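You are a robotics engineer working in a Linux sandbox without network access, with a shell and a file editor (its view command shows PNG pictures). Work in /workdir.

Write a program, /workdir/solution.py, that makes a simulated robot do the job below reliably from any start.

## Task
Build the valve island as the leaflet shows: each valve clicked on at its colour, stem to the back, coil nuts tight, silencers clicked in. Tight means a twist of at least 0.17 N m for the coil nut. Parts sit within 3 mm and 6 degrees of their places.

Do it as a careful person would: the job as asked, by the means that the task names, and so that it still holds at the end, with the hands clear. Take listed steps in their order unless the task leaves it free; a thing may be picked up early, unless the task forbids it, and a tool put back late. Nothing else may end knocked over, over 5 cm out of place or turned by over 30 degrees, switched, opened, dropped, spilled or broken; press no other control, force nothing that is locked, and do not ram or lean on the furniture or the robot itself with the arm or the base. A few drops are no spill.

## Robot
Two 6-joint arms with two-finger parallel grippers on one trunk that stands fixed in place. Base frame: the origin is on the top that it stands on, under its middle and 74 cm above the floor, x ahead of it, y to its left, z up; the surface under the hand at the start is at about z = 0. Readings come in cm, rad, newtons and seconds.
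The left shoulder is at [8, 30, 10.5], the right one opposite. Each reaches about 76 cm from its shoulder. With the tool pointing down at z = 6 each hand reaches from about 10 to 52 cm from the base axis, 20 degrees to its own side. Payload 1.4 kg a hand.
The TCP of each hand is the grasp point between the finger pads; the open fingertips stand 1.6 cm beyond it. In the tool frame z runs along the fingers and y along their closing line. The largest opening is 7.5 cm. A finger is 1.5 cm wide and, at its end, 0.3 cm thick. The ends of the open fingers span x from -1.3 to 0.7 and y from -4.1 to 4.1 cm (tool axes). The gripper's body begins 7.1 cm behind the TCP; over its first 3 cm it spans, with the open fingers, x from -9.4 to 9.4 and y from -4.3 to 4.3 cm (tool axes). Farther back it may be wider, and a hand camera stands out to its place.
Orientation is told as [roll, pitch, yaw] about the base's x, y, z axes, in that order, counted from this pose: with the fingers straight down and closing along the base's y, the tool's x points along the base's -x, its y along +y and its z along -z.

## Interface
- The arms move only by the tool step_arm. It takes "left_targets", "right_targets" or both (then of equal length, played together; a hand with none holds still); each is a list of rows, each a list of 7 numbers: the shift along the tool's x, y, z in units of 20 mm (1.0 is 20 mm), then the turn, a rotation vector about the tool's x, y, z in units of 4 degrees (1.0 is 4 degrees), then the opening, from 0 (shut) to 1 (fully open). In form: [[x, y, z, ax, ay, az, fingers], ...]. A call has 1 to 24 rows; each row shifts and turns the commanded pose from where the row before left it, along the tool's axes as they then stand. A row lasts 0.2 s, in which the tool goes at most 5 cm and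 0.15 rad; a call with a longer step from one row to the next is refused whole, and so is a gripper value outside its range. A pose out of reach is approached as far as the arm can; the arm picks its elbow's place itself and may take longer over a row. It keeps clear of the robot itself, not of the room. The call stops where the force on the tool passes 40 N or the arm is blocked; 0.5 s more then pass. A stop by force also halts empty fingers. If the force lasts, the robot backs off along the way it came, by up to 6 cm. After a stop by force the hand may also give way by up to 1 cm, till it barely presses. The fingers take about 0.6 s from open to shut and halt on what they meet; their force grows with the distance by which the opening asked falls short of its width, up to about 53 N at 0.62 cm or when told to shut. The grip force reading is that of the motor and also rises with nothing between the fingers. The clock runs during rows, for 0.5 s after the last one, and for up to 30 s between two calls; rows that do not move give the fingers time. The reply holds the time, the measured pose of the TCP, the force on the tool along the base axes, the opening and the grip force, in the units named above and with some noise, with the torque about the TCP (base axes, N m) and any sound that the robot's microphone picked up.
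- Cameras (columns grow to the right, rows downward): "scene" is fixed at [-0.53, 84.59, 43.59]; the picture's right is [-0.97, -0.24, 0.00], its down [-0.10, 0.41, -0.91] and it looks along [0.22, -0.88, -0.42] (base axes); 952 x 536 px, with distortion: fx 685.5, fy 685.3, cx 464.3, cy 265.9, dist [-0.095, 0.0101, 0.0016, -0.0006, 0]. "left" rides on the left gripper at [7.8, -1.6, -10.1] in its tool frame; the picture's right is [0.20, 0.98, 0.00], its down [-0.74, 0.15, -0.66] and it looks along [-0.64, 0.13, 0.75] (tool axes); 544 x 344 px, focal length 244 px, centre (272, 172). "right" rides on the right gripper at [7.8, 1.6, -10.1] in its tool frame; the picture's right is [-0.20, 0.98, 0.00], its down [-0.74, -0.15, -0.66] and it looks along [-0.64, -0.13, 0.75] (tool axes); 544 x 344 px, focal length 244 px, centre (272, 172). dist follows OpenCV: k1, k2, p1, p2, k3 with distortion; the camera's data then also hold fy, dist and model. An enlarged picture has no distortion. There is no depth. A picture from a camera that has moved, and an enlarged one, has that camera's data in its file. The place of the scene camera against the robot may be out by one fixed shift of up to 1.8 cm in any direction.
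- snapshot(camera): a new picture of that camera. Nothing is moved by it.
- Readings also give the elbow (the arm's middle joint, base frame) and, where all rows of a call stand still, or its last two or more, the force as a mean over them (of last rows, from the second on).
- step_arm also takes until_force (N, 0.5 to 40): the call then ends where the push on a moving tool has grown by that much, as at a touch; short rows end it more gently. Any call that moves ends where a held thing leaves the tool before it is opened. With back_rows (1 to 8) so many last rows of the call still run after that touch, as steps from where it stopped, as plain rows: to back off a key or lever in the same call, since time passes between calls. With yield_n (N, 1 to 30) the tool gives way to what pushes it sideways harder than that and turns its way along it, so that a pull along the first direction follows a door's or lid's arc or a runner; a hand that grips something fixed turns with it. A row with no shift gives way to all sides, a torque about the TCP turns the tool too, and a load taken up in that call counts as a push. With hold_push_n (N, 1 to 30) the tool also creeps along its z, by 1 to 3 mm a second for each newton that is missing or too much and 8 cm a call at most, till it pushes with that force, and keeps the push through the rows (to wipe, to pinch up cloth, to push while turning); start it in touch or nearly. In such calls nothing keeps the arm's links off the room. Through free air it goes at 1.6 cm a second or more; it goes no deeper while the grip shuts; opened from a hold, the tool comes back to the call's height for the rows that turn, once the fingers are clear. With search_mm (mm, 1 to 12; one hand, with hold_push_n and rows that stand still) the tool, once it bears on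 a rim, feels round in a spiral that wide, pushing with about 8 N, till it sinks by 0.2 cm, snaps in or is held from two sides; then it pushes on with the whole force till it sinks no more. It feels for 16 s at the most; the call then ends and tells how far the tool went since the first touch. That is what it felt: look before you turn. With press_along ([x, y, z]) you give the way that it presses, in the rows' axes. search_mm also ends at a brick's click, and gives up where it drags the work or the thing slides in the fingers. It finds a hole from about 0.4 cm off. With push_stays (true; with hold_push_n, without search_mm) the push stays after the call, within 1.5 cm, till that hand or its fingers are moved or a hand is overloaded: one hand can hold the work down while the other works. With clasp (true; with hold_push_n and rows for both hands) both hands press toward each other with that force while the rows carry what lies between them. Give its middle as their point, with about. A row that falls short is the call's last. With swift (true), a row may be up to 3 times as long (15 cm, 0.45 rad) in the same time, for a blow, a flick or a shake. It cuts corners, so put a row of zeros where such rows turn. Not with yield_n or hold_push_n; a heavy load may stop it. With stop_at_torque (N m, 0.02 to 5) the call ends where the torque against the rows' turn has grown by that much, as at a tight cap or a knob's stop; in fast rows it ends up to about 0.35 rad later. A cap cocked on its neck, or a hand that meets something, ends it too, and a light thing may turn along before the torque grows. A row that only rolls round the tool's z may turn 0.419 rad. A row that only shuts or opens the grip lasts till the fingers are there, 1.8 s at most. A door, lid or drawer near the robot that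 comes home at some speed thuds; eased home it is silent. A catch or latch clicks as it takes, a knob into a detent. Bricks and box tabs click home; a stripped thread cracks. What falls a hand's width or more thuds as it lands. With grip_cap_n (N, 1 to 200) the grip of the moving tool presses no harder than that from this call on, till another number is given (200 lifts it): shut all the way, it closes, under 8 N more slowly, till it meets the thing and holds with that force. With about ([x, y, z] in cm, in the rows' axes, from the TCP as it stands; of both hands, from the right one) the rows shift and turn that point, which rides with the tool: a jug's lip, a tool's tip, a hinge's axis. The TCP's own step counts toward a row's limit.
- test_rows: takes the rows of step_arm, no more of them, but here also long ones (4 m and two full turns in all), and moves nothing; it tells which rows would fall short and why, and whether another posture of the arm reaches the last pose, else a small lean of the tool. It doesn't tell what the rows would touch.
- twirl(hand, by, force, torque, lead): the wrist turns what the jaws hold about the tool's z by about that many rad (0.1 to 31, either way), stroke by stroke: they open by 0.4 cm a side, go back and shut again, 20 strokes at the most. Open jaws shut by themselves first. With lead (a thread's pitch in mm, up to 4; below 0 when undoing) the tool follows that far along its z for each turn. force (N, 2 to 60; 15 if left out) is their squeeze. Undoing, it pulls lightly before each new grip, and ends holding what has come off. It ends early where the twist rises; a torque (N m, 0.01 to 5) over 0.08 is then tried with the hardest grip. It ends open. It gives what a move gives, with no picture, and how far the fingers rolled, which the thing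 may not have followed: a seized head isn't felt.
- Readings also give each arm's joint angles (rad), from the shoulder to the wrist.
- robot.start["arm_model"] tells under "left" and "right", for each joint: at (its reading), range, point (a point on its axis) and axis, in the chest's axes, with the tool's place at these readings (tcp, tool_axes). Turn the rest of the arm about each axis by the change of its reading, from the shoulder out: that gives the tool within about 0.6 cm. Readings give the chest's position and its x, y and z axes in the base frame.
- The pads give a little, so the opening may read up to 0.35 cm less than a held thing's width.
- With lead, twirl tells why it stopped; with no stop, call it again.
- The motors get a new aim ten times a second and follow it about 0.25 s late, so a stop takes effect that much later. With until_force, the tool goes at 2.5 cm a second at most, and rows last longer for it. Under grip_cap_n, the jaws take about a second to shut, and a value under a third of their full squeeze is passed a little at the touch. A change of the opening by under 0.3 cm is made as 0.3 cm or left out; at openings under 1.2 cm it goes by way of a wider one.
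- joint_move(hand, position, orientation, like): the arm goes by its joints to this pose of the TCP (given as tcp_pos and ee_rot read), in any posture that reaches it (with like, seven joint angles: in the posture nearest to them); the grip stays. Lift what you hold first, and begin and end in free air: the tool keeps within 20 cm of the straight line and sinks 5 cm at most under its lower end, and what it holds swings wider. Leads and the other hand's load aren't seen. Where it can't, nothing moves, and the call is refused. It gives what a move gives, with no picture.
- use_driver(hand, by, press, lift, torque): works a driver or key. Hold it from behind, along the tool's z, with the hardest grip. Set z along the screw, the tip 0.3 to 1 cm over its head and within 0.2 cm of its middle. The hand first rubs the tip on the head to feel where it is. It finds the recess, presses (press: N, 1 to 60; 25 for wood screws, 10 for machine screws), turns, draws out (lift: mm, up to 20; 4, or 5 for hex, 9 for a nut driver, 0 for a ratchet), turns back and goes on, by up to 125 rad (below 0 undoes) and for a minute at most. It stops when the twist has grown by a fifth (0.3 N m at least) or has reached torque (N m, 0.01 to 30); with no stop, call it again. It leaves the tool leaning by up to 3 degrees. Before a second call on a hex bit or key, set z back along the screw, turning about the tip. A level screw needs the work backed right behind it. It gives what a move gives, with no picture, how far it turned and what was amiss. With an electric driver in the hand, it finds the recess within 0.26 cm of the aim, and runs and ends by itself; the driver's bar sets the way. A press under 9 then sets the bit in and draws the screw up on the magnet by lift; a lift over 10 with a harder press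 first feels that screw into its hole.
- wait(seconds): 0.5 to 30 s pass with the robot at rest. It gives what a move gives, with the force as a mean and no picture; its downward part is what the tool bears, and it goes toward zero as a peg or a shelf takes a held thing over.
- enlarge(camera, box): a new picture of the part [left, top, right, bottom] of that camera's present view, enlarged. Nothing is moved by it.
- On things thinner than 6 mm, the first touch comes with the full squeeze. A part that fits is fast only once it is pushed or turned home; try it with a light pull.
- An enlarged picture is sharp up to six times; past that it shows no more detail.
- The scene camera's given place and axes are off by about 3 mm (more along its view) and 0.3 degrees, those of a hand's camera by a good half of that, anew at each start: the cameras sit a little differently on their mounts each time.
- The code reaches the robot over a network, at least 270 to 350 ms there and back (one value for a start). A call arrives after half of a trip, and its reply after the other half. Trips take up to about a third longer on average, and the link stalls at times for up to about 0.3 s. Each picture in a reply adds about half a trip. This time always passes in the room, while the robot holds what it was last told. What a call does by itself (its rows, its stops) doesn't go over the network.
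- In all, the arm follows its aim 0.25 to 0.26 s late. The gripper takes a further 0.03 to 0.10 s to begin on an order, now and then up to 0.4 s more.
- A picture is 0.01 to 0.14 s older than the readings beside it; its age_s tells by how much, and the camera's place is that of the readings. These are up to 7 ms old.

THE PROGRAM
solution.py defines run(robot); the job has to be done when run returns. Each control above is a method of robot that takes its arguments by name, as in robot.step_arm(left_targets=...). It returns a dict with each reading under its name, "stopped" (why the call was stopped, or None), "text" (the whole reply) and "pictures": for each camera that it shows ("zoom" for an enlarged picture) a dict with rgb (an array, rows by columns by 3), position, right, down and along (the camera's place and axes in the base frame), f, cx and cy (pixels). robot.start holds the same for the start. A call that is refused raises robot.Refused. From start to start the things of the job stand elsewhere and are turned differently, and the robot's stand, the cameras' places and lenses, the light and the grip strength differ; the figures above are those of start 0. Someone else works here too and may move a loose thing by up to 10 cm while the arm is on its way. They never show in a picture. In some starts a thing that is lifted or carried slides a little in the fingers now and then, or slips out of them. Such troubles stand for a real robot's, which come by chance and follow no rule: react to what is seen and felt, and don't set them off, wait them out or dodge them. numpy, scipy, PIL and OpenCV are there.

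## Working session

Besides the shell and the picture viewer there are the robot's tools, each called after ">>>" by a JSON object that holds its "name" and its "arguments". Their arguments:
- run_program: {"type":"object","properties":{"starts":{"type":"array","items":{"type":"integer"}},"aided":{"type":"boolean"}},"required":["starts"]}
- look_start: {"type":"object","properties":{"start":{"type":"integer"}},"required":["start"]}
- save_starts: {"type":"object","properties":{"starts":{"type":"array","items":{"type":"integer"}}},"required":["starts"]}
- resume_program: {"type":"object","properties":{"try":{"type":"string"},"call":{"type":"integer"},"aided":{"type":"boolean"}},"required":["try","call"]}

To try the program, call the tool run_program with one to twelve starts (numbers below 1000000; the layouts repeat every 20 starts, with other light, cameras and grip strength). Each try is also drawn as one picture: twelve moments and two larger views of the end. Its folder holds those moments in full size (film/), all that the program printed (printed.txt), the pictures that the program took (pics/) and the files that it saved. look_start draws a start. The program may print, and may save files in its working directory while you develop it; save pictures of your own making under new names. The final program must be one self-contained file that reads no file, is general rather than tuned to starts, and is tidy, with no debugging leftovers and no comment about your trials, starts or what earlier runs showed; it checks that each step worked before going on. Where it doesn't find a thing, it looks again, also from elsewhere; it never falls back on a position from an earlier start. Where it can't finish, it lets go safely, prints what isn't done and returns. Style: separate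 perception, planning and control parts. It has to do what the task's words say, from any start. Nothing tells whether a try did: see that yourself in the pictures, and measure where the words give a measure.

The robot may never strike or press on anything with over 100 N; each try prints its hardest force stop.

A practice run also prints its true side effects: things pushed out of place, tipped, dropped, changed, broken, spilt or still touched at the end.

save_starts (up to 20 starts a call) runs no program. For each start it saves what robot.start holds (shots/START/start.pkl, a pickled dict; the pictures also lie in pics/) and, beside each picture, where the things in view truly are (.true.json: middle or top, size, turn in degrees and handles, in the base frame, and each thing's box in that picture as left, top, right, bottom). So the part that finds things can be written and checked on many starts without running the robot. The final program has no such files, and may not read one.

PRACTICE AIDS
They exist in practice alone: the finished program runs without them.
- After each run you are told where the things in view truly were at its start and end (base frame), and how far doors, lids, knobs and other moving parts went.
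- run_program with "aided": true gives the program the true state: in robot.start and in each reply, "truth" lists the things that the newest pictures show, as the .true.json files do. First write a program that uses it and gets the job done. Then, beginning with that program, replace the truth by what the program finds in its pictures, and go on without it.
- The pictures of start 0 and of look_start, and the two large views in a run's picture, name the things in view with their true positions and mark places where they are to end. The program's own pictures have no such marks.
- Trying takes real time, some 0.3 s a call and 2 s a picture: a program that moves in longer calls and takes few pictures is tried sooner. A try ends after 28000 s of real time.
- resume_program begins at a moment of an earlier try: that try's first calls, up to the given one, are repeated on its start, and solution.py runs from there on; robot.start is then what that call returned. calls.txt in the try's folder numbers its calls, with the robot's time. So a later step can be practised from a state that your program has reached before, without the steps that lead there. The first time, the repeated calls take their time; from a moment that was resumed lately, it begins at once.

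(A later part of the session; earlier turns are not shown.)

```bash
cd /workdir; cat src/c_vision.py src/d_detect.py
```

```text
# ======================================================================================
# Perception: pictures, colours, and fitting a model to a picture
# ======================================================================================

MAT_TINT = np.exp([-0.30, 0.0, -0.12])


def ramp(value, zero, one):
    return np.clip((value - zero) / (one - zero), 0, 1)


class Colours:
    """How well colours, scaled so that the mat has brightness 1, agree with each material."""

    HUES = {"red": (1, 12), "orange": (35, 5), "brass": (50, 13), "yellow": (47, 8),
            "blue": (214, 16), "mat": (153, 18)}

    def __init__(self, rgb):
        hsv = cv2.cvtColor(np.ascontiguousarray(rgb, np.float32), cv2.COLOR_RGB2HSV)
        self.hue, self.value = hsv[..., 0], hsv[..., 2]
        self.chroma = hsv[..., 1] * self.value / (self.value + 0.06)

    def like(self, material):
        if material in self.HUES:
            hue, width = self.HUES[material]
            off = np.abs((self.hue - hue + 180) % 360 - 180)
            vivid = ramp(self.chroma, 0.08, 0.18) if material == "mat" else ramp(self.chroma, 0.1, 0.4)
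            return ramp(off, 2 * width, width) * vivid
        if material == "polished brass":
            return np.maximum(self.like("brass"), ramp(self.value, 1.3, 1.6) * ramp(self.chroma, 0.4, 0.3))
        if material == "hole":
            return ramp(self.value, 1.2, 0.7)
        if material in ("black", "finger"):
            return ramp(self.value, 1.1, 0.55) * ramp(self.chroma * self.value, 0.2, 0.09)
        if material == "knurl":
            return np.maximum(ramp(np.abs(self.hue - 65), 50, 30), ramp(self.value, 0.5, 0.25))
        if material == "steel":
            return 1 - 0.6 * self.like("mat")
        if material in ("deck", "white"):
            return ramp(self.value, 0.45, 0.8) * ramp(self.chroma, 0.22, 0.12)
        return np.ones_like(self.value)


class View:
    """A picture with its lens; the camera's pose is kept apart from it."""

    def __init__(self, picture, balance=None):
        self.f, self.centre = picture["f"], np.array([picture["cx"], picture["cy"]])
        rgb = picture["rgb"].astype(np.float32)
        self.size = np.array(rgb.shape[1::-1])
        self.balance = self._mat_colour(rgb, balance)
        self.rgb = rgb / self.balance

    @staticmethod
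    def _mat_colour(rgb, fallback):
        pixels = rgb[::4, ::4].reshape(-1, 3)
        log = np.log(pixels + 1)
        a, b = log[:, 0] - log[:, 1], log[:, 1] - log[:, 2]
        mat = pixels[(a < -0.18) & (a > -0.5) & (b > -0.03) & (b < 0.25) & (pixels[:, 1] > 40)]
        if len(mat) < 0.04 * len(pixels):
            return np.full(3, 115, np.float32) if fallback is None else fallback
        tint = np.median(mat / mat[:, 1:2], axis=0) / MAT_TINT
        return (tint * np.percentile(mat[:, 1], 65)).astype(np.float32)

    def project(self, points):
        return self.centre + self.f * points[..., :2] / np.maximum(points[..., 2:], 1e-3)

    def rays(self, pixels):
        rays = np.c_[(np.atleast_2d(pixels) - self.centre) / self.f, np.ones(len(np.atleast_2d(pixels)))]
        return rays / np.linalg.norm(rays, axis=1, keepdims=True)

    def inside(self, pixels, margin=0):
        return ((pixels > margin) & (pixels < self.size - margin)).all(-1)

    def sample(self, pixels, image=None):
        grid = (pixels - 0.5).astype(np.float32)
        return cv2.remap(self.rgb if image is None else image, grid[..., 0], grid[..., 1],
                         cv2.INTER_LINEAR, borderMode=cv2.BORDER_REPLICATE)


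class Edges:
    """A model's edges in one view, and how well the picture supports them at each sideways offset."""

    SIDE = 2

    def __init__(self, view, camera, shape, pose, scene, search, count):
        self.view, self.camera = view, camera
        self._choose(shape, pose, [(shape, pose)] + list(scene), count)
        if len(self.points):
            self._measure(int(np.clip(search, 3, 40)))

    def _choose(self, shape, pose, bodies, count):
        view, local = self.view, inverse(self.camera) @ pose
        eye = inverse(local)[:3, 3]
        spacing = 5 * np.linalg.norm(eye - shape.middle) / view.f
        parts = [(*s.outline(eye, spacing), s.weight) for s in shape.visible if s.weight]
        points, tangents = np.vstack([p[0] for p in parts]), np.vstack([p[1] for p in parts])
        weights = np.concatenate([np.full(len(p[0]), p[2]) for p in parts])
        seen = moved(local, points)
        pixels = view.project(seen)
        along = view.project(seen + 0.01 * tangents @ local[:3, :3].T) - pixels
        normals = along[:, ::-1] * (1, -1) / (np.linalg.norm(along, axis=1, keepdims=True) + 1e-9)
        keep = np.flatnonzero(view.inside(pixels, 4) & (seen[:, 2] > 2))
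        if len(keep) > 3 * count:
            keep = keep[np.linspace(0, len(keep) - 1, 3 * count).astype(int)]
        points, weights, seen, pixels, normals = (a[keep] for a in (points, weights, seen, pixels, normals))
        distance = np.linalg.norm(seen, axis=1)
        gap = np.maximum(1.5, 0.06 * view.f / distance)[:, None] * normals
        probes = np.vstack([pixels + k * gap for k in (-1, 1, -2.5, 2.5)])
        depth, what = cast(bodies, self.camera[:3, 3], view.rays(probes) @ self.camera[:3, :3].T)
        depth, what = depth.reshape(4, -1) - distance, what.reshape(4, -1, 3)
        own = what[..., 0] == 0
        hidden = np.where(own, depth < -0.7, depth < -0.25)
        touching = own[:2] & (np.abs(depth[:2]) < 0.7)
        good = touching.any(0) & ~hidden[:2].any(0) & ~(hidden[2:] & ~own[2:]).any(0) & (what[0] != what[1]).any(1)
        good = np.flatnonzero(good)
        sides = np.c_[materials(bodies, what[0, good]), materials(bodies, what[1, good])]
        faint = np.isin(sides, ("mirror", "mat")).all(1)
        keep, sides = good[~faint], sides[~faint]
        self.points, self.pixels, self.normals, self.sides = points[keep], pixels[keep], normals[keep], sides
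        self.weights = weights[keep] * np.where(sides[:, 0] == sides[:, 1], 0.5, 1.0)

    def _measure(self, search):
        self.search, k = search, self.SIDE
        offsets = np.arange(-search - k, search + k + 1)
        line = self.pixels[:, None] + offsets[:, None] * self.normals[:, None]
        along = self.normals[:, None, ::-1] * (1, -1)
        rgb = np.mean([self.view.sample(line + t * along) for t in (-1.5, 0, 1.5)], axis=0)
        step = rgb[:, k + 1:1 - k] - rgb[:, k - 1:-1 - k]
        grey = step.mean(2, keepdims=True)
        change = np.sqrt(grey[..., 0] ** 2 + 2 * ((step - grey) ** 2).sum(2))
        contrast = change / (rgb[:, k:-k].mean(2) + 0.4)
        colours = Colours(rgb)
        first, second = np.ones((2, *rgb.shape[:2]), np.float32)
        for material in np.unique(self.sides):
            like = colours.like(material)
            for side, store in enumerate((first, second)):
                rows = self.sides[:, side] == material
                store[rows] = like[rows]
        right_way = (0.1 + 0.9 * first[:, :-2 * k]) * (0.1 + 0.9 * second[:, 2 * k:])
        wrong_way = (0.1 + 0.9 * first[:, 2 * k:]) * (0.1 + 0.9 * second[:, :-2 * k])
        agreement = np.sqrt(right_way) * np.minimum(1, right_way / wrong_way)
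        before, here, after = change[:, :-2], change[:, 1:-1], change[:, 2:]
        peak = np.pad((here >= before) & (here > after), ((0, 0), (1, 1)))
        fraction = np.pad(0.5 * (after - before) / (2 * here - before - after + 1e-9), ((0, 0), (1, 1)))
        self.offsets = np.arange(-search, search + 1) + np.where(peak, fraction, 0)
        self.scores = peak * agreement * contrast ** 2 / (contrast ** 2 + 0.07 ** 2) * self.view.inside(line[:, k:-k], 2)

    def linearised(self, pose):
        """Each edge point's sideways offset at a pose, and its change with a small step of the pose."""
        local = inverse(self.camera) @ pose
        seen = moved(local, self.points)
        slope = np.c_[self.normals, -(self.normals * seen[:, :2]).sum(1) / seen[:, 2]] * self.view.f / seen[:, 2:]
        slope = slope @ local[:3, :3]
        return ((self.view.project(seen) - self.pixels) * self.normals).sum(1), np.c_[slope, np.cross(self.points, slope)]

    def support(self, offsets, blur):
        """Summed support of rows of offsets."""
        smooth = cv2.GaussianBlur(self.scores.astype(np.float32), (2 * int(3 * blur) + 1, 1), blur,
                                  borderType=cv2.BORDER_CONSTANT)
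        smooth = np.pad(np.minimum(smooth * blur * 2.5, 1), ((0, 0), (1, 1))) * self.weights[:, None]
        index = np.clip(np.rint(offsets).astype(np.int32) + self.search + 1, 0, 2 * self.search + 2)
        return smooth[np.arange(len(smooth)), index].sum(-1)

    def nearest(self, offsets, blur):
        """The best picture edge near each offset: the way to it and its worth."""
        miss = self.offsets - offsets[:, None]
        worth = self.scores * np.exp(-0.5 * (miss / blur) ** 2)
        rows, best = np.arange(len(worth)), worth.argmax(1)
        return miss[rows, best], worth[rows, best]


class Fit:
    """A fitted pose, the covariance of a small step from it, and the share of its edges that were found."""

    def __init__(self, pose, covariance, quality=0.0, count=0, edges=None):
        self.pose, self.covariance, self.quality, self.count, self.edges = pose, covariance, quality, count, edges
        self.share = 0.0


def best_step(edges, pose, covariance, random):
    """Searches the likely steps from a pose for the one that the picture supports best."""
    offsets, slope = edges.linearised(pose)
    information = np.linalg.inv(covariance)
    reach = np.sqrt(np.mean(np.sum(slope @ covariance * slope, axis=1)))
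    steps = random.multivariate_normal(np.zeros(6), covariance, 1200, method="cholesky")
    steps[0] = 0
    blur = max(1.0, reach / 3)
    while True:
        worth = edges.support(offsets + steps @ slope.T, blur) - 0.004 * edges.weights.sum() * np.sum(
            steps @ information * steps, axis=1)
        elite = steps[np.argsort(-worth)[:12]]
        if blur <= 1.0:
            return elite[0]
        local = np.linalg.inv(information + slope.T @ slope / (len(slope) * 0.4 * blur ** 2))
        steps = np.repeat(elite, 40, axis=0) + random.multivariate_normal(np.zeros(6), local, 480, method="cholesky")
        steps[::40] = elite
        blur = max(1.0, blur / 1.5)


def fit_model(view, camera, shape, expected, covariance, scene, start=None, count=300):
    """Fits a shape's pose to a view, given where it is expected and the other bodies in the scene."""
    random = np.random.default_rng(0)
    information = np.linalg.inv(covariance)
    pose, open_range = expected if start is None else start, covariance
    result = Fit(expected, covariance)
    for attempt in range(3):
        local = inverse(camera) @ pose
        pixel = np.linalg.norm(moved(local, shape.middle)) / view.f
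        reach = math.sqrt(open_range.diagonal()[:3].max() + open_range.diagonal()[3:].max() * shape.reach ** 2) / pixel
        edges = Edges(view, camera, shape, pose, scene, 2.2 * reach + 3, count)
        if len(edges.points) < 12:
            return result
        before = pose
        if attempt < 2:
            pose = pose @ from_step(best_step(edges, pose, open_range, random))
        for blur in (2.0, 1.5, 1.2, 1.0, 1.0):
            offsets, slope = edges.linearised(pose)
            miss, worth = edges.nearest(offsets, blur)
            weight = worth * edges.weights / (0.6 ** 2 + (0.015 / pixel) ** 2) / max(1, len(miss) / 40)
            normal = information + slope.T @ (slope * weight[:, None])
            pull = slope.T @ (weight * miss) + information @ to_step(inverse(pose) @ expected)
            pose = pose @ from_step(np.linalg.solve(normal, pull))
        offsets, slope = edges.linearised(pose)
        worth = edges.nearest(offsets, max(1.2, 0.04 / pixel))[1]
        result = Fit(pose, np.linalg.inv(normal), worth @ edges.weights / edges.weights.sum(), len(worth), edges)
        change = np.abs(offsets - edges.linearised(before)[0]).mean()
        if change < 1.0:
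            break
        open_range = np.linalg.inv(information + slope.T @ slope / (len(slope) * (0.3 * change + 1) ** 2))
    return result


# ======================================================================================
# Perception: finding things in one picture
# ======================================================================================

FIELD_LOW, FIELD_HIGH = np.array([-6.0, -62.0]), np.array([66.0, 70.0])
UNTELLING = ("none", "any", "mirror")


class Shot:
    """A picture from a hand's camera, with the arm's posture and opening when it was taken."""

    def __init__(self, picture, hand, width, calibration, balance=None):
        self.hand, self.width, self.calibration = hand, width, calibration
        self.view = View(picture, balance)
        self.q = calibration.chains[hand].backward(read_camera(picture) @ inverse(calibration.mounts[hand]))
        self.colours = Colours(cv2.GaussianBlur(self.view.rgb, (0, 0), max(0.6, self.view.f / 400)))
        self.sighted = None

    @property
    def camera(self):
        """The camera's true pose: by the manifold where that was sighted, else by the calibration."""
        if self.sighted is None:
            return self.calibration.camera(self.hand, self.q)
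        return self.calibration.manifold() @ inverse(self.sighted)

    @property
    def tool(self):
        return self.camera @ inverse(self.calibration.mount(self.hand))

    def hand_bodies(self):
        return hand_bodies(self.tool, self.width)

    def pixels(self, points):
        return self.view.project(moved(inverse(self.camera), points))

    def rays(self, pixels):
        return self.view.rays(pixels) @ self.camera[:3, :3].T

    def on_level(self, pixels, height):
        rays, eye = self.rays(pixels), self.camera[:3, 3]
        return eye + rays * (height - eye[2]) / np.minimum(rays[:, 2:], -1e-3)

    def sees(self, points, bodies=()):
        """Which points lie in the picture, hidden neither by the hand nor by other bodies."""
        offsets = np.atleast_2d(points) - self.camera[:3, 3]
        distance = np.linalg.norm(offsets, axis=1)
        depth = cast(self.hand_bodies() + list(bodies), self.camera[:3, 3], offsets / distance[:, None])[0]
        return self.view.inside(self.pixels(np.atleast_2d(points)), 2) & (depth > distance - 0.2)

    def covered(self, bodies, margin=1, but=()):
        """A mask of the pixels that bodies cover, but for their faces of some materials."""
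        columns, rows = np.meshgrid(*(np.arange(2, n, 4) for n in self.view.size))
        what = cast(bodies, self.camera[:3, 3], self.rays(np.c_[columns.ravel(), rows.ravel()]))[1]
        mask = ~np.isin(materials(bodies, what), ("none", *but)).reshape(rows.shape)
        mask = cv2.dilate(mask.astype(np.uint8), np.ones((2 * margin + 1,) * 2))
        return cv2.resize(mask, tuple(self.view.size.tolist()), interpolation=cv2.INTER_NEAREST) > 0


def round_kernel(size):
    return cv2.getStructuringElement(cv2.MORPH_ELLIPSE, (size, size))


def patches(shot, colour, hidden, height=1.5, narrowest=1.5, largest=45):
    """The middles of the patches of a colour, as places at a height above the table."""
    grid = np.stack(np.meshgrid(*(np.arange(a, b, 0.2) for a, b in zip(FIELD_LOW, FIELD_HIGH)), indexing="ij"), -1)
    pixels = shot.pixels(np.dstack([grid, np.full(grid.shape[:2], height)]))
    like = shot.view.sample(pixels, (shot.colours.like(colour) * ~hidden).astype(np.float32))
    mask = ((like > 0.4) & shot.view.inside(pixels)).astype(np.uint8)
    if narrowest:
        mask = cv2.morphologyEx(mask, cv2.MORPH_CLOSE, round_kernel(7))
        mask = cv2.morphologyEx(mask, cv2.MORPH_OPEN, round_kernel(int(narrowest / 0.2)))
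    _, _, stats, middles = cv2.connectedComponentsWithStats(mask)
    return [np.r_[FIELD_LOW + 0.2 * middle[::-1], height]
            for area, middle in zip(stats[1:, cv2.CC_STAT_AREA] * 0.04, middles[1:]) if 0.4 < area < largest]


def manifold_guesses(shot):
    """Poses and colour orders of the manifold, from pairs of coloured tabs that have the mat before them."""
    hidden, mat = shot.covered(shot.hand_bodies(), 0), shot.colours.like("mat").astype(np.float32)
    tabs = {c: [p for p in patches(shot, c, hidden, DECK - 0.2, 0, 9)
                if shot.view.sample(shot.pixels(p - np.outer((1.5, 2, 3), X))[None], mat).max() > 0.5] for c in COLOURS}
    for order in itertools.permutations(COLOURS):
        for i, j in itertools.combinations(range(3), 2):
            for first, second in itertools.product(tabs[order[i]], tabs[order[j]]):
                row = first - second
                if abs(np.linalg.norm(row) / (STATIONS[i] - STATIONS[j]) - 1) < 0.17 and row[1] > 2 * abs(row[0]):
                    R = about(2, math.atan2(-row[0], row[1]))
                    yield frame((first + second) * (0.5, 0.5, 0) + R @ (3.4, -(STATIONS[i] + STATIONS[j]) / 2, 0), R), order


class Window:
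    """A coarse grid of pixels round a place, on which the colours of a shape at rest are tried."""

    STEP, SLIDE = 0.25, 8

    def __init__(self, shot, place, reach, others):
        self.shot, self.eye = shot, shot.camera[:3, 3]
        local = moved(inverse(shot.camera), place)
        self.spacing = self.STEP * shot.view.f / local[2]
        half = int(reach * np.linalg.norm(local) / local[2] / self.STEP) + 1 + self.SLIDE
        steps = np.arange(-half, half + 1) * self.spacing
        self.middle = shot.pixels(place)
        self.grid = self.middle + np.stack(np.meshgrid(steps, steps), -1)
        rays = shot.rays(self.grid.reshape(-1, 2))
        open_view = cast(others, self.eye, rays)[0] > np.linalg.norm(local) - 0.5
        self.open = open_view.reshape(self.grid.shape[:2]) & shot.view.inside(self.grid)
        self.colours = Colours(shot.view.sample(self.grid, cv2.blur(shot.view.rgb, (max(1, int(self.spacing)),) * 2)))
        self.inner = rays.reshape(*self.grid.shape[:2], 3)[self.SLIDE:-self.SLIDE, self.SLIDE:-self.SLIDE]
        self.gains = {}

    def best_place(self, shape, pose, pivot):
        """Slides a pose to where its colours fit best. Returns the area that they gain, and the pose."""
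        what = cast([(shape, pose)], self.eye, self.inner.reshape(-1, 3))[1]
        faces = materials([(shape, pose)], what).reshape(self.inner.shape[:2])
        score = np.zeros((2 * self.SLIDE + 1,) * 2, np.float32)
        for material in set(np.unique(faces)) - set(UNTELLING):
            if material not in self.gains:
                gain = self.colours.like(material) - (0.7 if material in ("steel", "knurl") else 0.45)
                self.gains[material] = (gain * self.open).astype(np.float32)
            score += cv2.matchTemplate(self.gains[material], (faces == material).astype(np.float32), cv2.TM_CCORR)
        row, column = np.unravel_index(score.argmax(), score.shape)
        point = moved(pose, pivot)
        pixel = self.shot.pixels(point) + (np.array([column, row]) - self.SLIDE) * self.spacing
        return score.max() * self.STEP ** 2, shifted(pose, self.shot.on_level(pixel, point[2])[0] - point)


def resting_guesses(shot, kind, place, ways, others, count=3):
    """Of the ways of resting (number, level) near a place, the few poses whose colours agree best with the picture."""
    reach = np.linalg.norm(kind.shape.corners - kind.body, axis=1).max()
    window, tried = Window(shot, place, reach, others), []
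    for number, level in ways:
        rest, period = kind.rests[number]
        spot = shot.on_level(window.middle, level + moved(rest, kind.body)[2])[0]
        for yaw in np.arange(0, max(period - 0.01, 0.01), 18 * DEG):
            pose = frame((spot[0], spot[1], level), about(2, yaw)) @ rest
            tried.append((*window.best_place(kind.shape, pose, kind.body), (number, level), yaw, period + 1e-6))
    tried.sort(key=lambda t: -t[0])
    chosen = []
    for gain, pose, way, yaw, period in tried:
        if gain > max(0.5, 0.8 * tried[0][0]) and all(
                way != w or abs((yaw - y + period / 2) % period - period / 2) > 25 * DEG for _, w, y in chosen):
            chosen.append((pose, way, yaw))
    return [(pose, way[0]) for pose, way, _ in chosen[:count]]


def resting_doubt(pose, shift, yaw, height=0.05, tilt=0.4 * DEG):
    """Covariance of a small step of a thing that may slide and turn on what carries it."""
    turn = adjoint(frame(R=pose[:3, :3].T))
    return turn @ spread((shift, shift, height), (tilt, tilt, yaw)) @ turn.T


def colour_agreement(shot, shape, pose, others):
    """The share of a shape's picture that has the right colours, and the share of it that is in sight."""
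    corners = shot.pixels(moved(pose, shape.corners))
    grid = np.stack(np.meshgrid(*np.linspace(corners.min(0), corners.max(0), 28).T), -1)
    rays, eye = shot.rays(grid.reshape(-1, 2)), shot.camera[:3, 3]
    depth, what = cast([(shape, pose)], eye, rays)
    faces = materials([(shape, pose)], what)
    telling = ~np.isin(faces, UNTELLING)
    in_sight = telling & (depth < cast(others, eye, rays)[0] + 0.05) & shot.view.inside(grid).ravel()
    colours = Colours(shot.view.sample(grid))
    agreeing = sum(colours.like(m).ravel()[in_sight & (faces == m)].sum() for m in np.unique(faces[in_sight]))
    return agreeing / (in_sight.sum() + 1e-9), in_sight.sum() / (telling.sum() + 1e-9)


def fit_part(shot, shape, pose, covariance, others):
    """Fits a part by its edges. The fit's quality also counts its colours, and its share tells how much was in sight."""
    fit = fit_model(shot.view, shot.camera, shape, pose, covariance, others, count=150)
    agreement, fit.share = colour_agreement(shot, shape, fit.pose, others)
    fit.quality = math.sqrt(fit.quality) * agreement
    return fit


def label_evidence(shot, pose, others):
    """For each side of a coil, counted from its -x face: above zero where the light label shows, below where not."""
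    across, up = np.meshgrid(np.linspace(-0.9, 0.9, 13), (-1.05, -0.9, -0.25, 0, 0.25, 0.9, 1.05))
    face = np.stack([np.full(up.shape, -1.41), across, up + COIL_HEIGHT / 2], -1)
    evidence = np.zeros(4)
    for side, spin in enumerate(spins(4)):
        points = moved(pose @ spin, face)
        pixels = shot.pixels(points)
        facing = -(pose @ spin)[:3, 0] @ unit(shot.camera[:3, 3] - points[3, 6])
        if facing > 0.15 and shot.sees(points.reshape(-1, 3), others).mean() > 0.9:
            grey = shot.view.sample(pixels).mean(2)
            ratio = (np.percentile(grey[2:5], 70) + 0.03) / (np.median(grey[[0, 1, 5, 6]]) + 0.03)
            sharpness = ramp(np.linalg.norm(pixels[0, 6] - pixels[-1, 6]), 4, 16) * ramp(facing, 0.15, 0.35)
            evidence[side] = sharpness * np.clip((ratio - 1.4) / 0.3, -1, 2)
    return evidence
```

```bash
cd /workdir; cat src/e_scene.py src/h_control.py
```

```text
# ======================================================================================
# Perception: the scene as it is known from all pictures
# ======================================================================================

GOOD_PART, GOOD_MANIFOLD = 0.55, 0.55
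WORK_ZONE = 37


class Part:
    """A part; while it is held, grip is its pose in the tool's frame."""

    def __init__(self, kind, pose, quality):
        self.kind, self.pose, self.quality = kind, pose, quality
        self.grip, self.mounted = None, False
        self.label = np.zeros(4)

    @property
    def middle(self):
        return moved(self.pose, self.kind.body)

    @property
    def label_known(self):
        second, first = np.sort(self.label)[-2:]
        return first - second > 1.2

    def weigh_label(self, shot, others):
        """Adds a picture's evidence on a coil's label, and turns the pose so that the label is on its -x face."""
        self.label += label_evidence(shot, self.pose, others)
        side = int(self.label.argmax())
        self.pose, self.label = self.pose @ spins(4)[side], np.roll(self.label, -side)


class Clutter:
    """What else stands on the table: wherever no picture has shown the bare mat, or a known thing, behind a place."""

    CELL = 0.5
    LEVELS = np.array([0.3, 1.0, 2.0, 3.5, 5.0, 7.0, 9.0, 11.0, 13.0])

    def __init__(self):
        axes = [np.arange(low, high, self.CELL) for low, high in zip(FIELD_LOW, FIELD_HIGH)]
        self.upright = np.stack(np.meshgrid(*axes, self.LEVELS, indexing="ij"), -1).astype(np.float32)
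        self.leaning = self.upright + np.outer(self.LEVELS / LEAFLET_SLOPE, X).astype(np.float32)
        self.unseen = np.ones((2, *self.upright.shape[:3]), bool)
        self._field = None

    def carve(self, shot, known, held=()):
        mat = cv2.morphologyEx((shot.colours.like("mat") > 0.5).astype(np.uint8), cv2.MORPH_OPEN, round_kernel(5))
        tape = (shot.colours.like("yellow") > 0.3) & cv2.dilate(mat, round_kernel(21))
        floor = cv2.morphologyEx(mat | tape | shot.covered(known), cv2.MORPH_CLOSE, round_kernel(5))
        floor = (floor > 0) & ~shot.covered(shot.hand_bodies() + list(held))
        for points, unseen in zip((self.upright, self.leaning), self.unseen):
            pixels = shot.pixels(points[unseen])
            free = shot.view.inside(pixels)
            free[free] = floor[tuple(pixels[free, ::-1].astype(int).T)]
            unseen[unseen] = ~free
        self._field = None

    def heights(self):
        """Columns where something may stand, and slopes where a leaflet may lean."""
        columns = np.r_[0, self.LEVELS[1:], self.LEVELS[-1] + 1][np.cumprod(self.unseen[0], axis=2).sum(2)]
        columns = ndimage.grey_opening(columns, size=(2, 2))
        leaning = ndimage.binary_opening(self.unseen[1].all(2), np.ones((3, 16)))
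        leaning[:int((24 - FIELD_LOW[0]) / self.CELL)] = False
        behind = np.cumsum(np.cumsum(leaning, axis=0) > 0, axis=0) * self.CELL
        return np.where(behind > 0, np.minimum(behind * LEAFLET_SLOPE, 27), columns)

    def distance(self, points):
        if self._field is None:
            heights = self.heights()[..., None]
            empty = (np.arange(64) * self.CELL > heights) | (heights == 0)
            self._field = (ndimage.distance_transform_edt(empty) * self.CELL - 0.25).astype(np.float32)
        index = (points - np.r_[FIELD_LOW, 0]) / self.CELL
        return ndimage.map_coordinates(self._field, index.T, order=1, mode="nearest")


class Scene:
    def __init__(self, calibration):
        self.calibration = calibration
        self.colours, self.manifold_shape, self.rack = None, None, None
        self.parts, self.clutter = [], Clutter()

    @property
    def manifold(self):
        return self.calibration.manifold()

    def fixtures(self):
        return [(self.manifold_shape, self.manifold)] + ([] if self.rack is None else [(RACK, self.rack)])

    def bodies(self, without=None):
        """The known things, but for the table and for what is held."""
        return self.fixtures() + [(p.kind.shape, p.pose) for p in self.parts if p is not without and p.grip is None]

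    def surroundings(self, shot, without=None):
        """Everything that shows in a shot, but for one part."""
        held = [(p.kind.shape, shot.tool @ p.grip) for p in self.parts if p.grip is not None and p is not without]
        return shot.hand_bodies() + self.bodies(without) + held + [(TABLE, np.eye(4))]

    def loose(self, kind):
        return [p for p in self.parts if p.kind is kind and not p.mounted]

    def missing(self, kind):
        return NEEDED[kind] - sum(p.kind is kind for p in self.parts)

    def find_manifold(self, shots):
        """Looks for the manifold by its tabs and takes in the best sight of it."""
        lever = adjoint(frame((-3.4, 0, DECK)))
        doubt, sights = lever @ spread((0.3, 0.3, 0.8), (4 * DEG, 4 * DEG, 2 * DEG)) @ lever.T, []
        for shot in shots:
            others = shot.hand_bodies() + [(TABLE, np.eye(4))]
            for pose, order in manifold_guesses(shot):
                if self.colours in (None, order):
                    fit = fit_model(shot.view, shot.camera, manifold_shape(order), pose, doubt, others)
                    if fit.quality > GOOD_MANIFOLD and fit.count > 100:
                        sights.append((fit.quality * math.sqrt(fit.count), fit, shot, order))
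        if not sights:
            return False
        _, fit, shot, order = max(sights, key=lambda sight: sight[0])
        if self.colours is None:
            self.colours, self.manifold_shape = order, manifold_shape(order)
            self.calibration.state[:3] = *fit.pose[:2, 3], math.atan2(fit.pose[1, 0], fit.pose[0, 0])
        self._learn(shot, fit)
        return True

    def sight_manifold(self, shot):
        """Fits the manifold where it is expected, and learns from that where the camera is."""
        doubt = 6 * self.calibration.doubt(shot.hand, shot.q)
        others = [b for b in self.surroundings(shot) if b[0] is not self.manifold_shape]
        fit = fit_model(shot.view, shot.camera, self.manifold_shape, self.manifold, doubt, others)
        if fit.quality > GOOD_MANIFOLD and fit.count > 80:
            self._learn(shot, fit)
        return shot.sighted is not None

    def _learn(self, shot, fit):
        seen = inverse(shot.camera) @ fit.pose
        self.calibration.learn(shot.hand, shot.q, seen, fit.covariance)
        shot.sighted = self.calibration.blend(shot.hand, shot.q, seen, fit.covariance)

    def _ways(self, kind, place, fallen):
        """The ways in which a part that is seen at a place may rest, each with the height of what carries it."""
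        if self.rack is None:
            at_rack = kind is GASKET
        else:
            at_rack = RACK.distance(moved(inverse(self.rack), place[None]))[0] < 2.5
        levels = {0.0}
        if fallen:
            firm = [(p.kind.shape, p.pose) for p in self.parts if p.mounted] + self.fixtures()
            depths = [cast(firm, place * (1, 1, 0) + offset + 20 * Z, -Z[None])[0][0] for offset in (0, X, -X, Y, -Y)]
            levels |= {round(20 - depth, 1) for depth in depths if np.isfinite(depth)}
        ways = {(n, level) for n in range(len(kind.rests) if fallen else kind.usual) for level in levels}
        if kind is SILENCER or (kind is GASKET and at_rack):
            ways.discard((0, 0.0))
        if at_rack and kind.stored:
            ways.add((0, kind.stored))
        return sorted(ways)

    def _judge(self, kind, pose, shots, without=None):
        """Fits a guess in the first shot and checks it in the two others that show it best."""
        def fitted(shot, start, shift, yaw):
            return fit_part(shot, kind.shape, start, resting_doubt(start, shift, yaw), self.surroundings(shot, without))

        fits = [fitted(shots[0], pose, 0.25, 7 * DEG)]
        pose, middle = fits[0].pose, moved(fits[0].pose, kind.body)
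        if fits[0].quality < 0.7 * GOOD_PART or fits[0].share < 0.5:
            return 0.0, pose
        corners = moved(pose, kind.shape.solids[0].corners)
        showing = [s for s in shots[1:] if s.sees(corners).mean() > 0.8]
        showing.sort(key=lambda s: np.linalg.norm(s.camera[:3, 3] - middle))
        fits += [fit for fit in (fitted(s, pose, 0.2, 4 * DEG) for s in showing[:2]) if fit.share > 0.6]
        places = np.array([moved(fit.pose, kind.body) for fit in fits])
        qualities = np.array([fit.quality for fit in fits])
        mean = np.average(places, axis=0, weights=qualities ** 2 + 1e-9)
        scatter = np.linalg.norm(places - mean, axis=1).mean()
        return (qualities.mean() + qualities.max()) / 2 - 0.3 * max(0, scatter - 0.12), shifted(pose, mean - middle)

    def identify(self, kinds, place, shots, fallen, without=None):
        """The part that best explains a patch of colour in the first shot, or None."""
        others, found = self.surroundings(shots[0], without)[:-1], []
        for kind in kinds:
            for pose, way in resting_guesses(shots[0], kind, place, self._ways(kind, place, fallen), others):
                quality, pose = self._judge(kind, pose, shots, without)
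                found.append(Part(kind, pose, quality - (way >= kind.usual) * (0.22 if kind is NUT else 0.04)))
        best = max(found, key=lambda part: part.quality, default=None)
        return best if best and best.quality > GOOD_PART else None

    def search(self, shots, wanted=tuple(NEEDED), near=None, fallen=False):
        """Looks in shots for the wanted parts that are missing: in the work zone, or round a place."""
        hidden = [shot.covered(self.surroundings(shot), but=("mat", "white", "deck", "mirror")) for shot in shots]
        for colour in dict.fromkeys(kind.colour for kind in wanted if self.missing(kind) > 0):
            kinds = [kind for kind in NEEDED if kind.colour == colour]
            seeds = [(shot, place) for shot, mask in zip(shots, hidden) for place in patches(shot, colour, mask)
                     if self._may_lie_at(place, near)]
            seeds.sort(key=lambda seed: np.linalg.norm(seed[0].camera[:3, 3] - seed[1]))
            found, refused = [], []
            for shot, place in seeds:
                ray = unit(place - shot.camera[:3, 3])[None]
                if (np.isfinite(cast([(p.kind.shape, p.pose) for p in found], shot.camera[:3, 3], ray)[0][0])
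                        or sum(np.linalg.norm(place - other) < 2 for other in refused) >= 4):
                    continue
                part = self.identify(kinds, place, [shot] + [s for s in shots if s is not shot], fallen)
                if part and all(np.linalg.norm(part.middle - p.middle) > 1.7 for p in found + self.parts):
                    found.append(part)
                else:
                    refused.append(place)
            for part in sorted(found, key=lambda p: -p.quality):
                if self.missing(part.kind) > 0:
                    self.parts.append(part)
                    for shot in shots if part.kind is COIL else ():
                        part.weigh_label(shot, self.surroundings(shot, part))

    def _may_lie_at(self, place, near):
        x, y, _ = moved(inverse(self.manifold), place)
        if near is not None:
            return np.linalg.norm(place - near) < 16
        return abs(y) < WORK_ZONE and x < 29 and np.linalg.norm(place[:2]) > 5

    def find_rack(self, shots):
        """Fits the rack under the gaskets that it holds."""
        sights = []
        for gasket, post in itertools.product([p for p in self.loose(GASKET) if p.pose[2, 3] > 1], POSTS):
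            pose = frame(gasket.pose[:3, 3] * (1, 1, 0), self.manifold[:3, :3]) @ frame(-Y * post)
            for shot in sorted(shots, key=lambda s: -s.sees(moved(pose, RACK.skin[::10])).mean())[:2]:
                fit = fit_model(shot.view, shot.camera, RACK, pose, resting_doubt(pose, 0.3, 2 * DEG), self.surroundings(shot))
                sights.append((fit.quality * math.sqrt(fit.count), fit.quality, fit.pose))
        _, quality, pose = max(sights, key=lambda sight: sight[0], default=(0, 0, None))
        self.rack = pose if quality > 0.45 else None

    def carve(self, shots):
        for shot in shots:
            held = [(p.kind.shape, shot.tool @ p.grip) for p in self.parts if p.grip is not None]
            self.clutter.carve(shot, self.bodies(), held)


# ======================================================================================
# Control: moving an arm whose joints are soft and have friction
# ======================================================================================

FULL_OPENING = 7.5


class Trouble(Exception):
    """A step did not go as planned."""


class Friction:
    """How far each joint's aim leads it at rest: a bias, plus a band in the direction that it last moved."""

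    BANDS = np.array([0.005, 0.016, 0.017, 0.018, 0.011, 0.013])

    def __init__(self):
        self.state = np.c_[np.zeros(6), self.BANDS]
        self.covariance = np.array([np.diag([0.3 * b, 0.3 * b]) ** 2 for b in self.BANDS])

    def lead(self, sides):
        return self.state[:, 0] + sides * self.state[:, 1]

    def side(self, lead):
        return np.clip((lead - self.state[:, 0]) / self.state[:, 1], -1, 1)

    def learn(self, lead, sides, sliding, travel):
        for j, band in enumerate(self.BANDS):
            change = min(travel, 0.5) + 0.01
            P = self.covariance[j] + change * np.diag([0.4 * band, 0.2 * band]) ** 2
            row = np.array([1, sides[j]])
            miss = lead[j] - row @ self.state[j]
            if abs(sides[j]) == 1 and (sliding[j] or miss * sides[j] > 0):
                gain = P @ row / (row @ P @ row + 0.0007 ** 2)
                self.state[j] += gain * miss
                P = P - np.outer(gain, row @ P)
            self.state[j, 1] = np.clip(self.state[j, 1], 0.4 * band, 2 * band)
            self.covariance[j] = P


class Arm:
    """One arm. Postures are readings of the joints; poses are true poses, as far as they are known."""

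    def __init__(self, robot, hand, calibration):
        self.robot, self.hand, self.calibration = robot, hand, calibration
        self.chain, self.friction = calibration.chains[hand], Friction()
        self.opening, self.clicked, self.in_step = FULL_OPENING, False, True
        self.aim = read_pose(robot.start, hand)
        self._read(robot.start)

    def _read(self, reply):
        self.reply = reply
        self.q = self.chain.backward(read_pose(reply, self.hand))
        self.width = reply[self.hand + "_width"]
        self.clicked = self.clicked or "click" in reply["text"]

    @property
    def pose(self):
        return self.calibration.tool(self.hand, self.q)

    def posture(self, T):
        return self.calibration.posture(self.hand, T)

    def _play(self, aims, **options):
        """Plays commanded poses, one row each. Tells whether all of them ran."""
        for first in range(0, len(aims), 24):
            part, rows = aims[first:first + 24], []
            for before, after in zip([self.aim, *part], part):
                step = to_step(inverse(before) @ after)
                rows.append([*(step[:3] / 2).tolist(), *(step[3:] / (4 * DEG)).tolist(), self.opening / FULL_OPENING])
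            reply = self.robot.step_arm(**{self.hand + "_targets": rows}, **options)
            self._read(reply)
            self.aim = part[-1]
            if reply["stopped"] or "out of reach" in reply["text"]:
                self._lose_step()
                return False
        return True

    def _lose_step(self):
        """The robot has changed the commanded pose by itself; it now lies near the reading."""
        self.aim, self.in_step = self.chain.forward(self.q), False

    def get_in_step(self):
        """Makes the commanded pose known again. The hand must be in free air."""
        if not self.in_step:
            position, orientation = self.reply[self.hand + "_tcp_pos"], self.reply[self.hand + "_ee_rot"]
            aim = read_pose(self.reply, self.hand)
            try:
                self._read(self.robot.joint_move(hand=self.hand, position=position, orientation=orientation))
            except self.robot.Refused:
                return
            self.aim, self.in_step = aim, True

    def _aims(self, postures):
        """Commanded poses for joint aims, with no step longer than a row may be."""
        aims = [self.aim]
        for T in self.chain.forward(np.clip(postures, self.chain.limits[:, 0] + 0.003, self.chain.limits[:, 1] - 0.003)):
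            distance, angle = separation(aims[-1], T)
            count = int(max(distance / 4.6, angle / 0.14)) + 1
            aims += [between(aims[-1], T, k / count) for k in range(1, count + 1)]
        return aims[1:]

    def follow(self, path, speed, rest=0, free=True, push=0.0):
        """Goes through postures at a speed in cm a row, with the aims leading by the joints' friction.

        Free tells that the hand touches nothing; push is added to the last aim.
        """
        start, lead = self.q, self.chain.backward(self.aim) - self.q
        path = eased(self.chain, np.vstack([start, path]), speed)
        sides, anchor, aims = 0.7 * self.friction.side(lead), start, []
        for q in path:
            moving = np.abs(q - anchor) > 0.0006
            sides, anchor = np.where(moving, np.sign(q - anchor), sides), np.where(moving, q, anchor)
            aims.append(q + self.friction.lead(sides))
        aims = np.array(aims) + np.linspace(0, 1, len(aims) + 1)[1:, None] * push
        aims = self._aims(aims)
        ran = self._play(aims + aims[-1:] * rest)
        if ran and free:
            travel = np.abs(np.diff(np.vstack([start, path]), axis=0)).sum(0)
            sliding = ((self.q - start) * sides > 0.001) | (travel > 0.1)
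            self.friction.learn(self.chain.backward(self.aim) - self.q, sides, sliding, travel.max())
        return ran

    def line(self, T, speed=1.5, **options):
        """Goes straight to a pose."""
        start = self.pose
        return self.follow(self.posture([between(start, T, s) for s in np.linspace(0, 1, 7)[1:]]), speed, **options)

    def settle(self, T, within, tries=5):
        """Works the tool to within a distance of a pose that is near. Returns the distance that is left."""
        for _ in range(tries):
            if self.miss(T) < within or not self.follow(self.posture(T)[None], 0.5, rest=2):
                break
        return self.miss(T)

    def miss(self, T):
        distance, angle = separation(self.pose, T)
        return max(distance, 4 * angle)

    def fingers(self, opening, force=None):
        self.opening = float(np.clip(opening, 0, FULL_OPENING))
        options = {} if force is None else {"grip_cap_n": force}
        self._play([self.aim] * 3, **options)


def eased(chain, path, speed):
    """Postures along a path, one a row, that start and end gently."""
    share = np.linspace(0, len(path) - 1, 8 * len(path))
    fine = np.array([np.interp(share, np.arange(len(path)), column) for column in path.T]).T
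    steps = np.maximum(np.linalg.norm(np.diff(chain.forward(fine)[:, :3, 3], axis=0), axis=1),
                       25 * np.linalg.norm(np.diff(fine, axis=0), axis=1))
    along = np.r_[0, np.cumsum(steps + 1e-9)]
    count = int(along[-1] / speed) + min(4, 1 + int(2 * along[-1] / speed))
    pace = np.minimum(np.minimum(np.arange(count) + 1.5, count - np.arange(count)), 4)
    marks = np.cumsum(pace) / pace.sum() * along[-1]
    return np.array([np.interp(marks, along, column) for column in fine.T]).T
```

```bash
cd /workdir/dev; cat lib.py d1.py p1.py e_survey.py e_settle.py build.sh logp.py sub.py
```

```text
import glob,os,pickle,sys,time,json
_src=''.join(open(f).read() for f in sorted(glob.glob('/workdir/src/[a-y]_*.py')))
open('/tmp/core_src.py','w').write(_src)
exec(compile(_src,'/tmp/core_src.py','exec'))
np.set_printoptions(precision=3,suppress=True,linewidth=170)
def rpose(r,h):
    a=r[h+'_ee_rot'];return frame(r[h+'_tcp_pos'],rotation(Z*a[2])@rotation(Y*a[1])@rotation(X*a[0])@np.diag([-1.,1,-1]))
def rcam(p):
    U,_,V=np.linalg.svd(np.c_[p['right'],p['down'],p['along']]);return frame(p['position'],U@V)
def draw(view,fits,s=1,img=None,flip=True):
    im=np.clip(view.rgb*view.balance,0,255).astype(np.uint8)[:,:,::-1].copy() if img is None else img
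    if s!=1 and img is None: im=cv2.resize(im,None,fx=s,fy=s,interpolation=cv2.INTER_CUBIC)
    for f in fits:
        e=f.edges
        if e is None: continue
        px=view.project(moved(inverse(e.camera)@f.pose,e.points));w=e.nearest(e.linearised(f.pose)[0],1.5)[1]
        for p,k in zip(px,w): cv2.circle(im,(int((p[0]*s-.5)*16),int((p[1]*s-.5)*16)),12,(0,255,0) if k>.4 else (255,0,255),-1,cv2.LINE_AA,4)
    return im[::-1,::-1].copy() if flip else im
def sheet(ims,cols,out='/workdir/v/a.png'):
    H=max(i.shape[0] for i in ims);W=max(i.shape[1] for i in ims)
    ims=[cv2.copyMakeBorder(i,0,H-i.shape[0],0,W-i.shape[1],cv2.BORDER_CONSTANT) for i in ims]
    while len(ims)%cols: ims.append(np.zeros_like(ims[0]))
    cv2.imwrite(out,np.vstack([np.hstack(ims[i:i+cols]) for i in range(0,len(ims),cols)]))
def label(im,t): cv2.putText(im,t,(3,14),0,.5,(0,0,0),3);cv2.putText(im,t,(3,14),0,.5,(255,255,255),1);return im
def load_survey(path):
    d=pickle.load(open(path,'rb'))
    for s in d['shots']: s['pic']['rgb']=cv2.imdecode(s['pic']['rgb'],1)
    return d
from lib import *
NAMES={'black gasket':'gasket','solenoid coil':'coil'}
def digest(path,verbose=True):
    d=load_survey(path);cal=Calibration(d['start']);sc=Scene(cal);t=[time.time()]
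    shots=[Shot(s['pic'],s['h'],s['width'],cal) for s in d['shots']]
    ok=[]
    for h in HANDS:
        S=[s for s in shots if s.hand==h]
        if sc.find_manifold(S):
            ok+=S
            for s in S:
                if s.sighted is None: sc.sight_manifold(s)
    t.append(time.time())
    sc.search(ok,[GASKET]);sc.find_rack(ok);sc.search(ok);t.append(time.time());sc.carve(ok);t.append(time.time())
    truth={}
    for s in d['shots']:
        for o in s['truth'] or []: truth[(o['name'],tuple(o['centre']))]=o
    print(path[8:-11],'shots',len(ok),'sighted',sum(s.sighted is not None for s in shots),'man',cal.state[:3],'rack',None if sc.rack is None else sc.rack[:2,3],'t',np.diff(t).round(1),'missing',{k.name:sc.missing(k) for k in NEEDED if sc.missing(k)})
    out=[]
    for p in sc.parts:
        c=moved(p.pose,p.kind.shape.middle)
        o=min((o for o in truth.values() if NAMES.get(o['name'],o['name'])==p.kind.name),key=lambda o:np.linalg.norm(c-o['centre']))
        x=''
        if p.kind is COIL: x=' lab%s %d'%(p.label.round(1),wrap(math.atan2(p.pose[1,0],p.pose[0,0])-(o['yaw']+90)*DEG)/DEG)
        out.append('%s %.2f e%.2f%s'%(p.kind.name[:6],p.quality,np.linalg.norm(c-o['centre']),x))
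    if verbose: print("   "," | ".join(o.split(" lab")[0] for o in out))
    return sc,ok
if __name__=='__main__':
  ims=[]
  for path in sorted(glob.glob(sys.argv[1])):
    sc,shots=digest(path)
    H=sc.clutter.heights();im=cv2.applyColorMap(np.uint8(np.clip(H*9+(H>0)*30,0,255)),cv2.COLORMAP_JET);im=cv2.resize(im,None,fx=2,fy=2,interpolation=0)
    for s,T in sc.bodies():
        for so in s.solids: cv2.polylines(im,[cv2.convexHull(np.int32((moved(T,so.corners)[:,:2]-FIELD_LOW)[:,::-1]*4+1))],True,(255,255,255))
    ims.append(label(im[::-1,::-1].copy(),path[8:-11]))
  sheet(ims,3)
from d1 import *
def describe(m):
    T=m.tool;U=m.put;f=lambda T:'tilt %d yaw %d'%(math.degrees(math.acos(-T[2,2]))*(1 if T[2,0]>0 else -1),math.degrees(math.atan2(T[1,1],T[0,1]))-90)
    return '%s %s w%.1f c%.1f [%s]->%s(%.0f,%.0f) up%.0f [%s]'%(m.part.kind.name[:6],m.hand[0],m.width,m.cost,f(T),'GOAL' if m.place.final else 'spot',*m.place.pose[:2,3],m.place.pose[2,2],f(U))
def dry(sc,rng):
    for kinds in ([GASKET],list(VALVES.values()),[COIL],[NUT],[SILENCER]):
      for kind in kinds:
        ys=list(PORTS if kind is SILENCER else STATIONS) if len(kinds)==1 else [STATIONS[sc.colours.index(kind.colour)]]
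        o=[];t=time.time()
        while ys and sc.loose(kind) and len(o)<9:
            goals=[seat_of(sc,kind,y) for y in ys];m=plan_move(sc,sc.loose(kind),goals,rng)
            if m is None: o.append('NO PLAN %s %s'%(kind.name,[p.middle for p in sc.loose(kind)]));break
            o.append(describe(m));m.part.pose=m.place.pose
            if m.place.final: m.part.mounted=True;ys.pop(goals.index(m.place))
        print('  %.1fs'%(time.time()-t),' | '.join(o))
if __name__=='__main__':
  print({k.name:len(grasps_of(k)[0]) for k in NEEDED},len(hand_balls('left',3.0)))
  for path in sorted(glob.glob(sys.argv[1])):
    sc,shots=digest(path,False);dry(sc,np.random.default_rng(0))
SV=np.array([[0,0,1.55,1.35,1.57,0],[0.5,-0.3,1.9,1.4,2.3,-1.8],[0.5,0,1.7,1.3,1.1,1.8],[0.2,0,1.7,1.3,0.9,1.6],[0,-0.3,1.9,1.4,1.2,1.3],[-0.5,0,1.5,1.3,1.3,1.3],[-0.6,-0.1,1.7,1.4,1.1,1.8],[-0.8,-0.4,1.75,1.35,1.57,0.8]])
def run(robot):
    cal=Calibration(robot.start);out=[]
    arms={h:Arm(robot,h,cal) for h in HANDS}
    for h,a in arms.items():
        a.opening=0.4
        for k,q in enumerate(SV):
            ok=a.follow(q[None],3.5,rest=1)
            log(h,k,ok,a.reply['time_s'],'err',(a.q-q)*1000,'bias',a.friction.state[:,0]*1000,'band',a.friction.state[:,1]*1000)
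            if k<7:
                r=robot.snapshot(camera=h);p=r['pictures'][h]
                out.append(dict(h=h,pic={**p,'rgb':cv2.imencode('.png',p['rgb'])[1]},truth=r.get('truth'),width=a.width,keys=list(r)))
    pickle.dump(dict(start={k:v for k,v in robot.start.items() if k!='pictures'}|{'pictures':{c:{k:v for k,v in p.items() if k!='rgb'} for c,p in robot.start['pictures'].items()}},shots=out),open('survey.pkl','wb'))
    if TEST:
      rng=np.random.default_rng(0)
      for h,a in arms.items():
        a.follow(SV[:1],3.5)
        for k in range(5):
            T=frame([rng.uniform(19,29),rng.uniform(-5,15)*(1 if h=='left' else -1),rng.uniform(11,13)],TOOL_DOWN)
            a.follow(a.posture(shifted(T,2*Z))[None],3.);a.line(T,1,rest=1)
            for d in ([0,0,0],[.15,-.1,0],[-.05,.08,0],[0,0,-1.5]):
                T=shifted(T,d);m=[]
                for i in range(5):
                    a.follow(a.posture(T)[None],0.5,rest=2);m.append(a.miss(T))
                    if m[-1]<.025: break
                log(h,d,np.array(m),(a.q-a.posture(T))*1000)
        a.follow(SV[:1],3.5);a.follow(SV[-1:],3.5)
TEST=False
def jac(a,q):
    P=a.chain.forward(q+1e-5*np.eye(7,6))[:,:3,3];return ((P[:6]-P[6])/1e-5).T
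def pulse(a,T,gain):
    q0=a.q;e=a.posture(T)-q0;J=jac(a,q0)
    want=T[:3,3]-a.pose[:3,3]
    e[3:]*=np.abs(e[3:])>0.008
    e[:3]=np.linalg.solve(J[:,:3],want-J[:,3:]@e[3:])
    e[:3]*=np.abs(e[:3])*np.linalg.norm(J[:,:3],axis=0)>0.02
    s=np.sign(e);aim=q0+gain*e+a.friction.lead(s);mid=q0+e+a.friction.lead(0*s)
    a._play(list(a.chain.forward(np.array([aim,aim,aim,mid]))))
    a.friction.learn(aim-a.q,s,(a.q-q0)*s>0.001,0.03)
def dither(a,T,st):
    g=a.posture(T)
    if st.get('c') is None: st['c']=a.friction.lead(0)
    b=Friction.BANDS*np.array([1.2,1,1,.7,1,.9])*np.array([1,1,-1,1,1,1])
    A=[g+st['c']+b*amp*(-1)**k for k,amp in enumerate(np.linspace(1.6,.7,10)) for _ in range(2)]+[g+st['c']]
    a._play(list(a.chain.forward(np.array(A))))
    st['c']=st['c']+(g-a.q)*.8
def run(robot):
    cal=Calibration(robot.start)
    a=Arm(robot,'left',cal);a.opening=0.4
    a.follow(np.array([[0,0,1.55,1.35,1.57,0]]),3.5)
    for mode in ('pulse1','pulse.6','dither'):
      rng=np.random.default_rng(0);R=[]
      for k in range(6):
            T=frame([rng.uniform(19,29),rng.uniform(3,18),rng.uniform(9,10)],TOOL_DOWN);st={}
            a.follow(a.posture(shifted(T,2*Z))[None],3.);a.line(T,1,rest=1)
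            for d in ([0,0,0],[.15,-.1,0],[-.05,.08,0]):
                T=shifted(T,d);m=[]
                for i in range(5):
                    if mode=='dither': dither(a,T,st)
                    else: pulse(a,T,1 if mode=='pulse1' else .6)
                    m.append(np.linalg.norm((a.pose-T)[:3,3]))
                R.append(m+[separation(a.pose,T)[1]])
      R=np.array(R);log(mode,'mean',R.mean(0),'max',R.max(0),'best so far: mean',np.minimum.accumulate(R[:,:5],1).mean(0),'max',np.minimum.accumulate(R[:,:5],1).max(0))
#!/bin/bash
# build.sh [extra files...]: solution.py = src parts + extras (default: the job's entry point)
cd /workdir
if [ $# -eq 0 ]; then cat src/[a-z]_*.py > solution.py; else cat src/[a-y]_*.py "$@" > solution.py; fi
python -m py_compile solution.py

import builtins,pickle,time
np.set_printoptions(precision=3,suppress=True,linewidth=170)
_LOG=open('log.txt','w')
def log(*a): builtins.print(*a,file=_LOG,flush=True)
def sub(p,a,b):
    p='/workdir/src/'+p;s=open(p).read();assert s.count(a)>=1,(p,a);open(p,'w').write(s.replace(a,b))
def span(p,a,z,b):
    """replace from marker a up to (not including) marker z"""
    p='/workdir/src/'+p;s=open(p).read();i=s.index(a);j=len(s) if z is None else s.index(z,i+1);open(p,'w').write(s[:i]+b+s[j:])
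```

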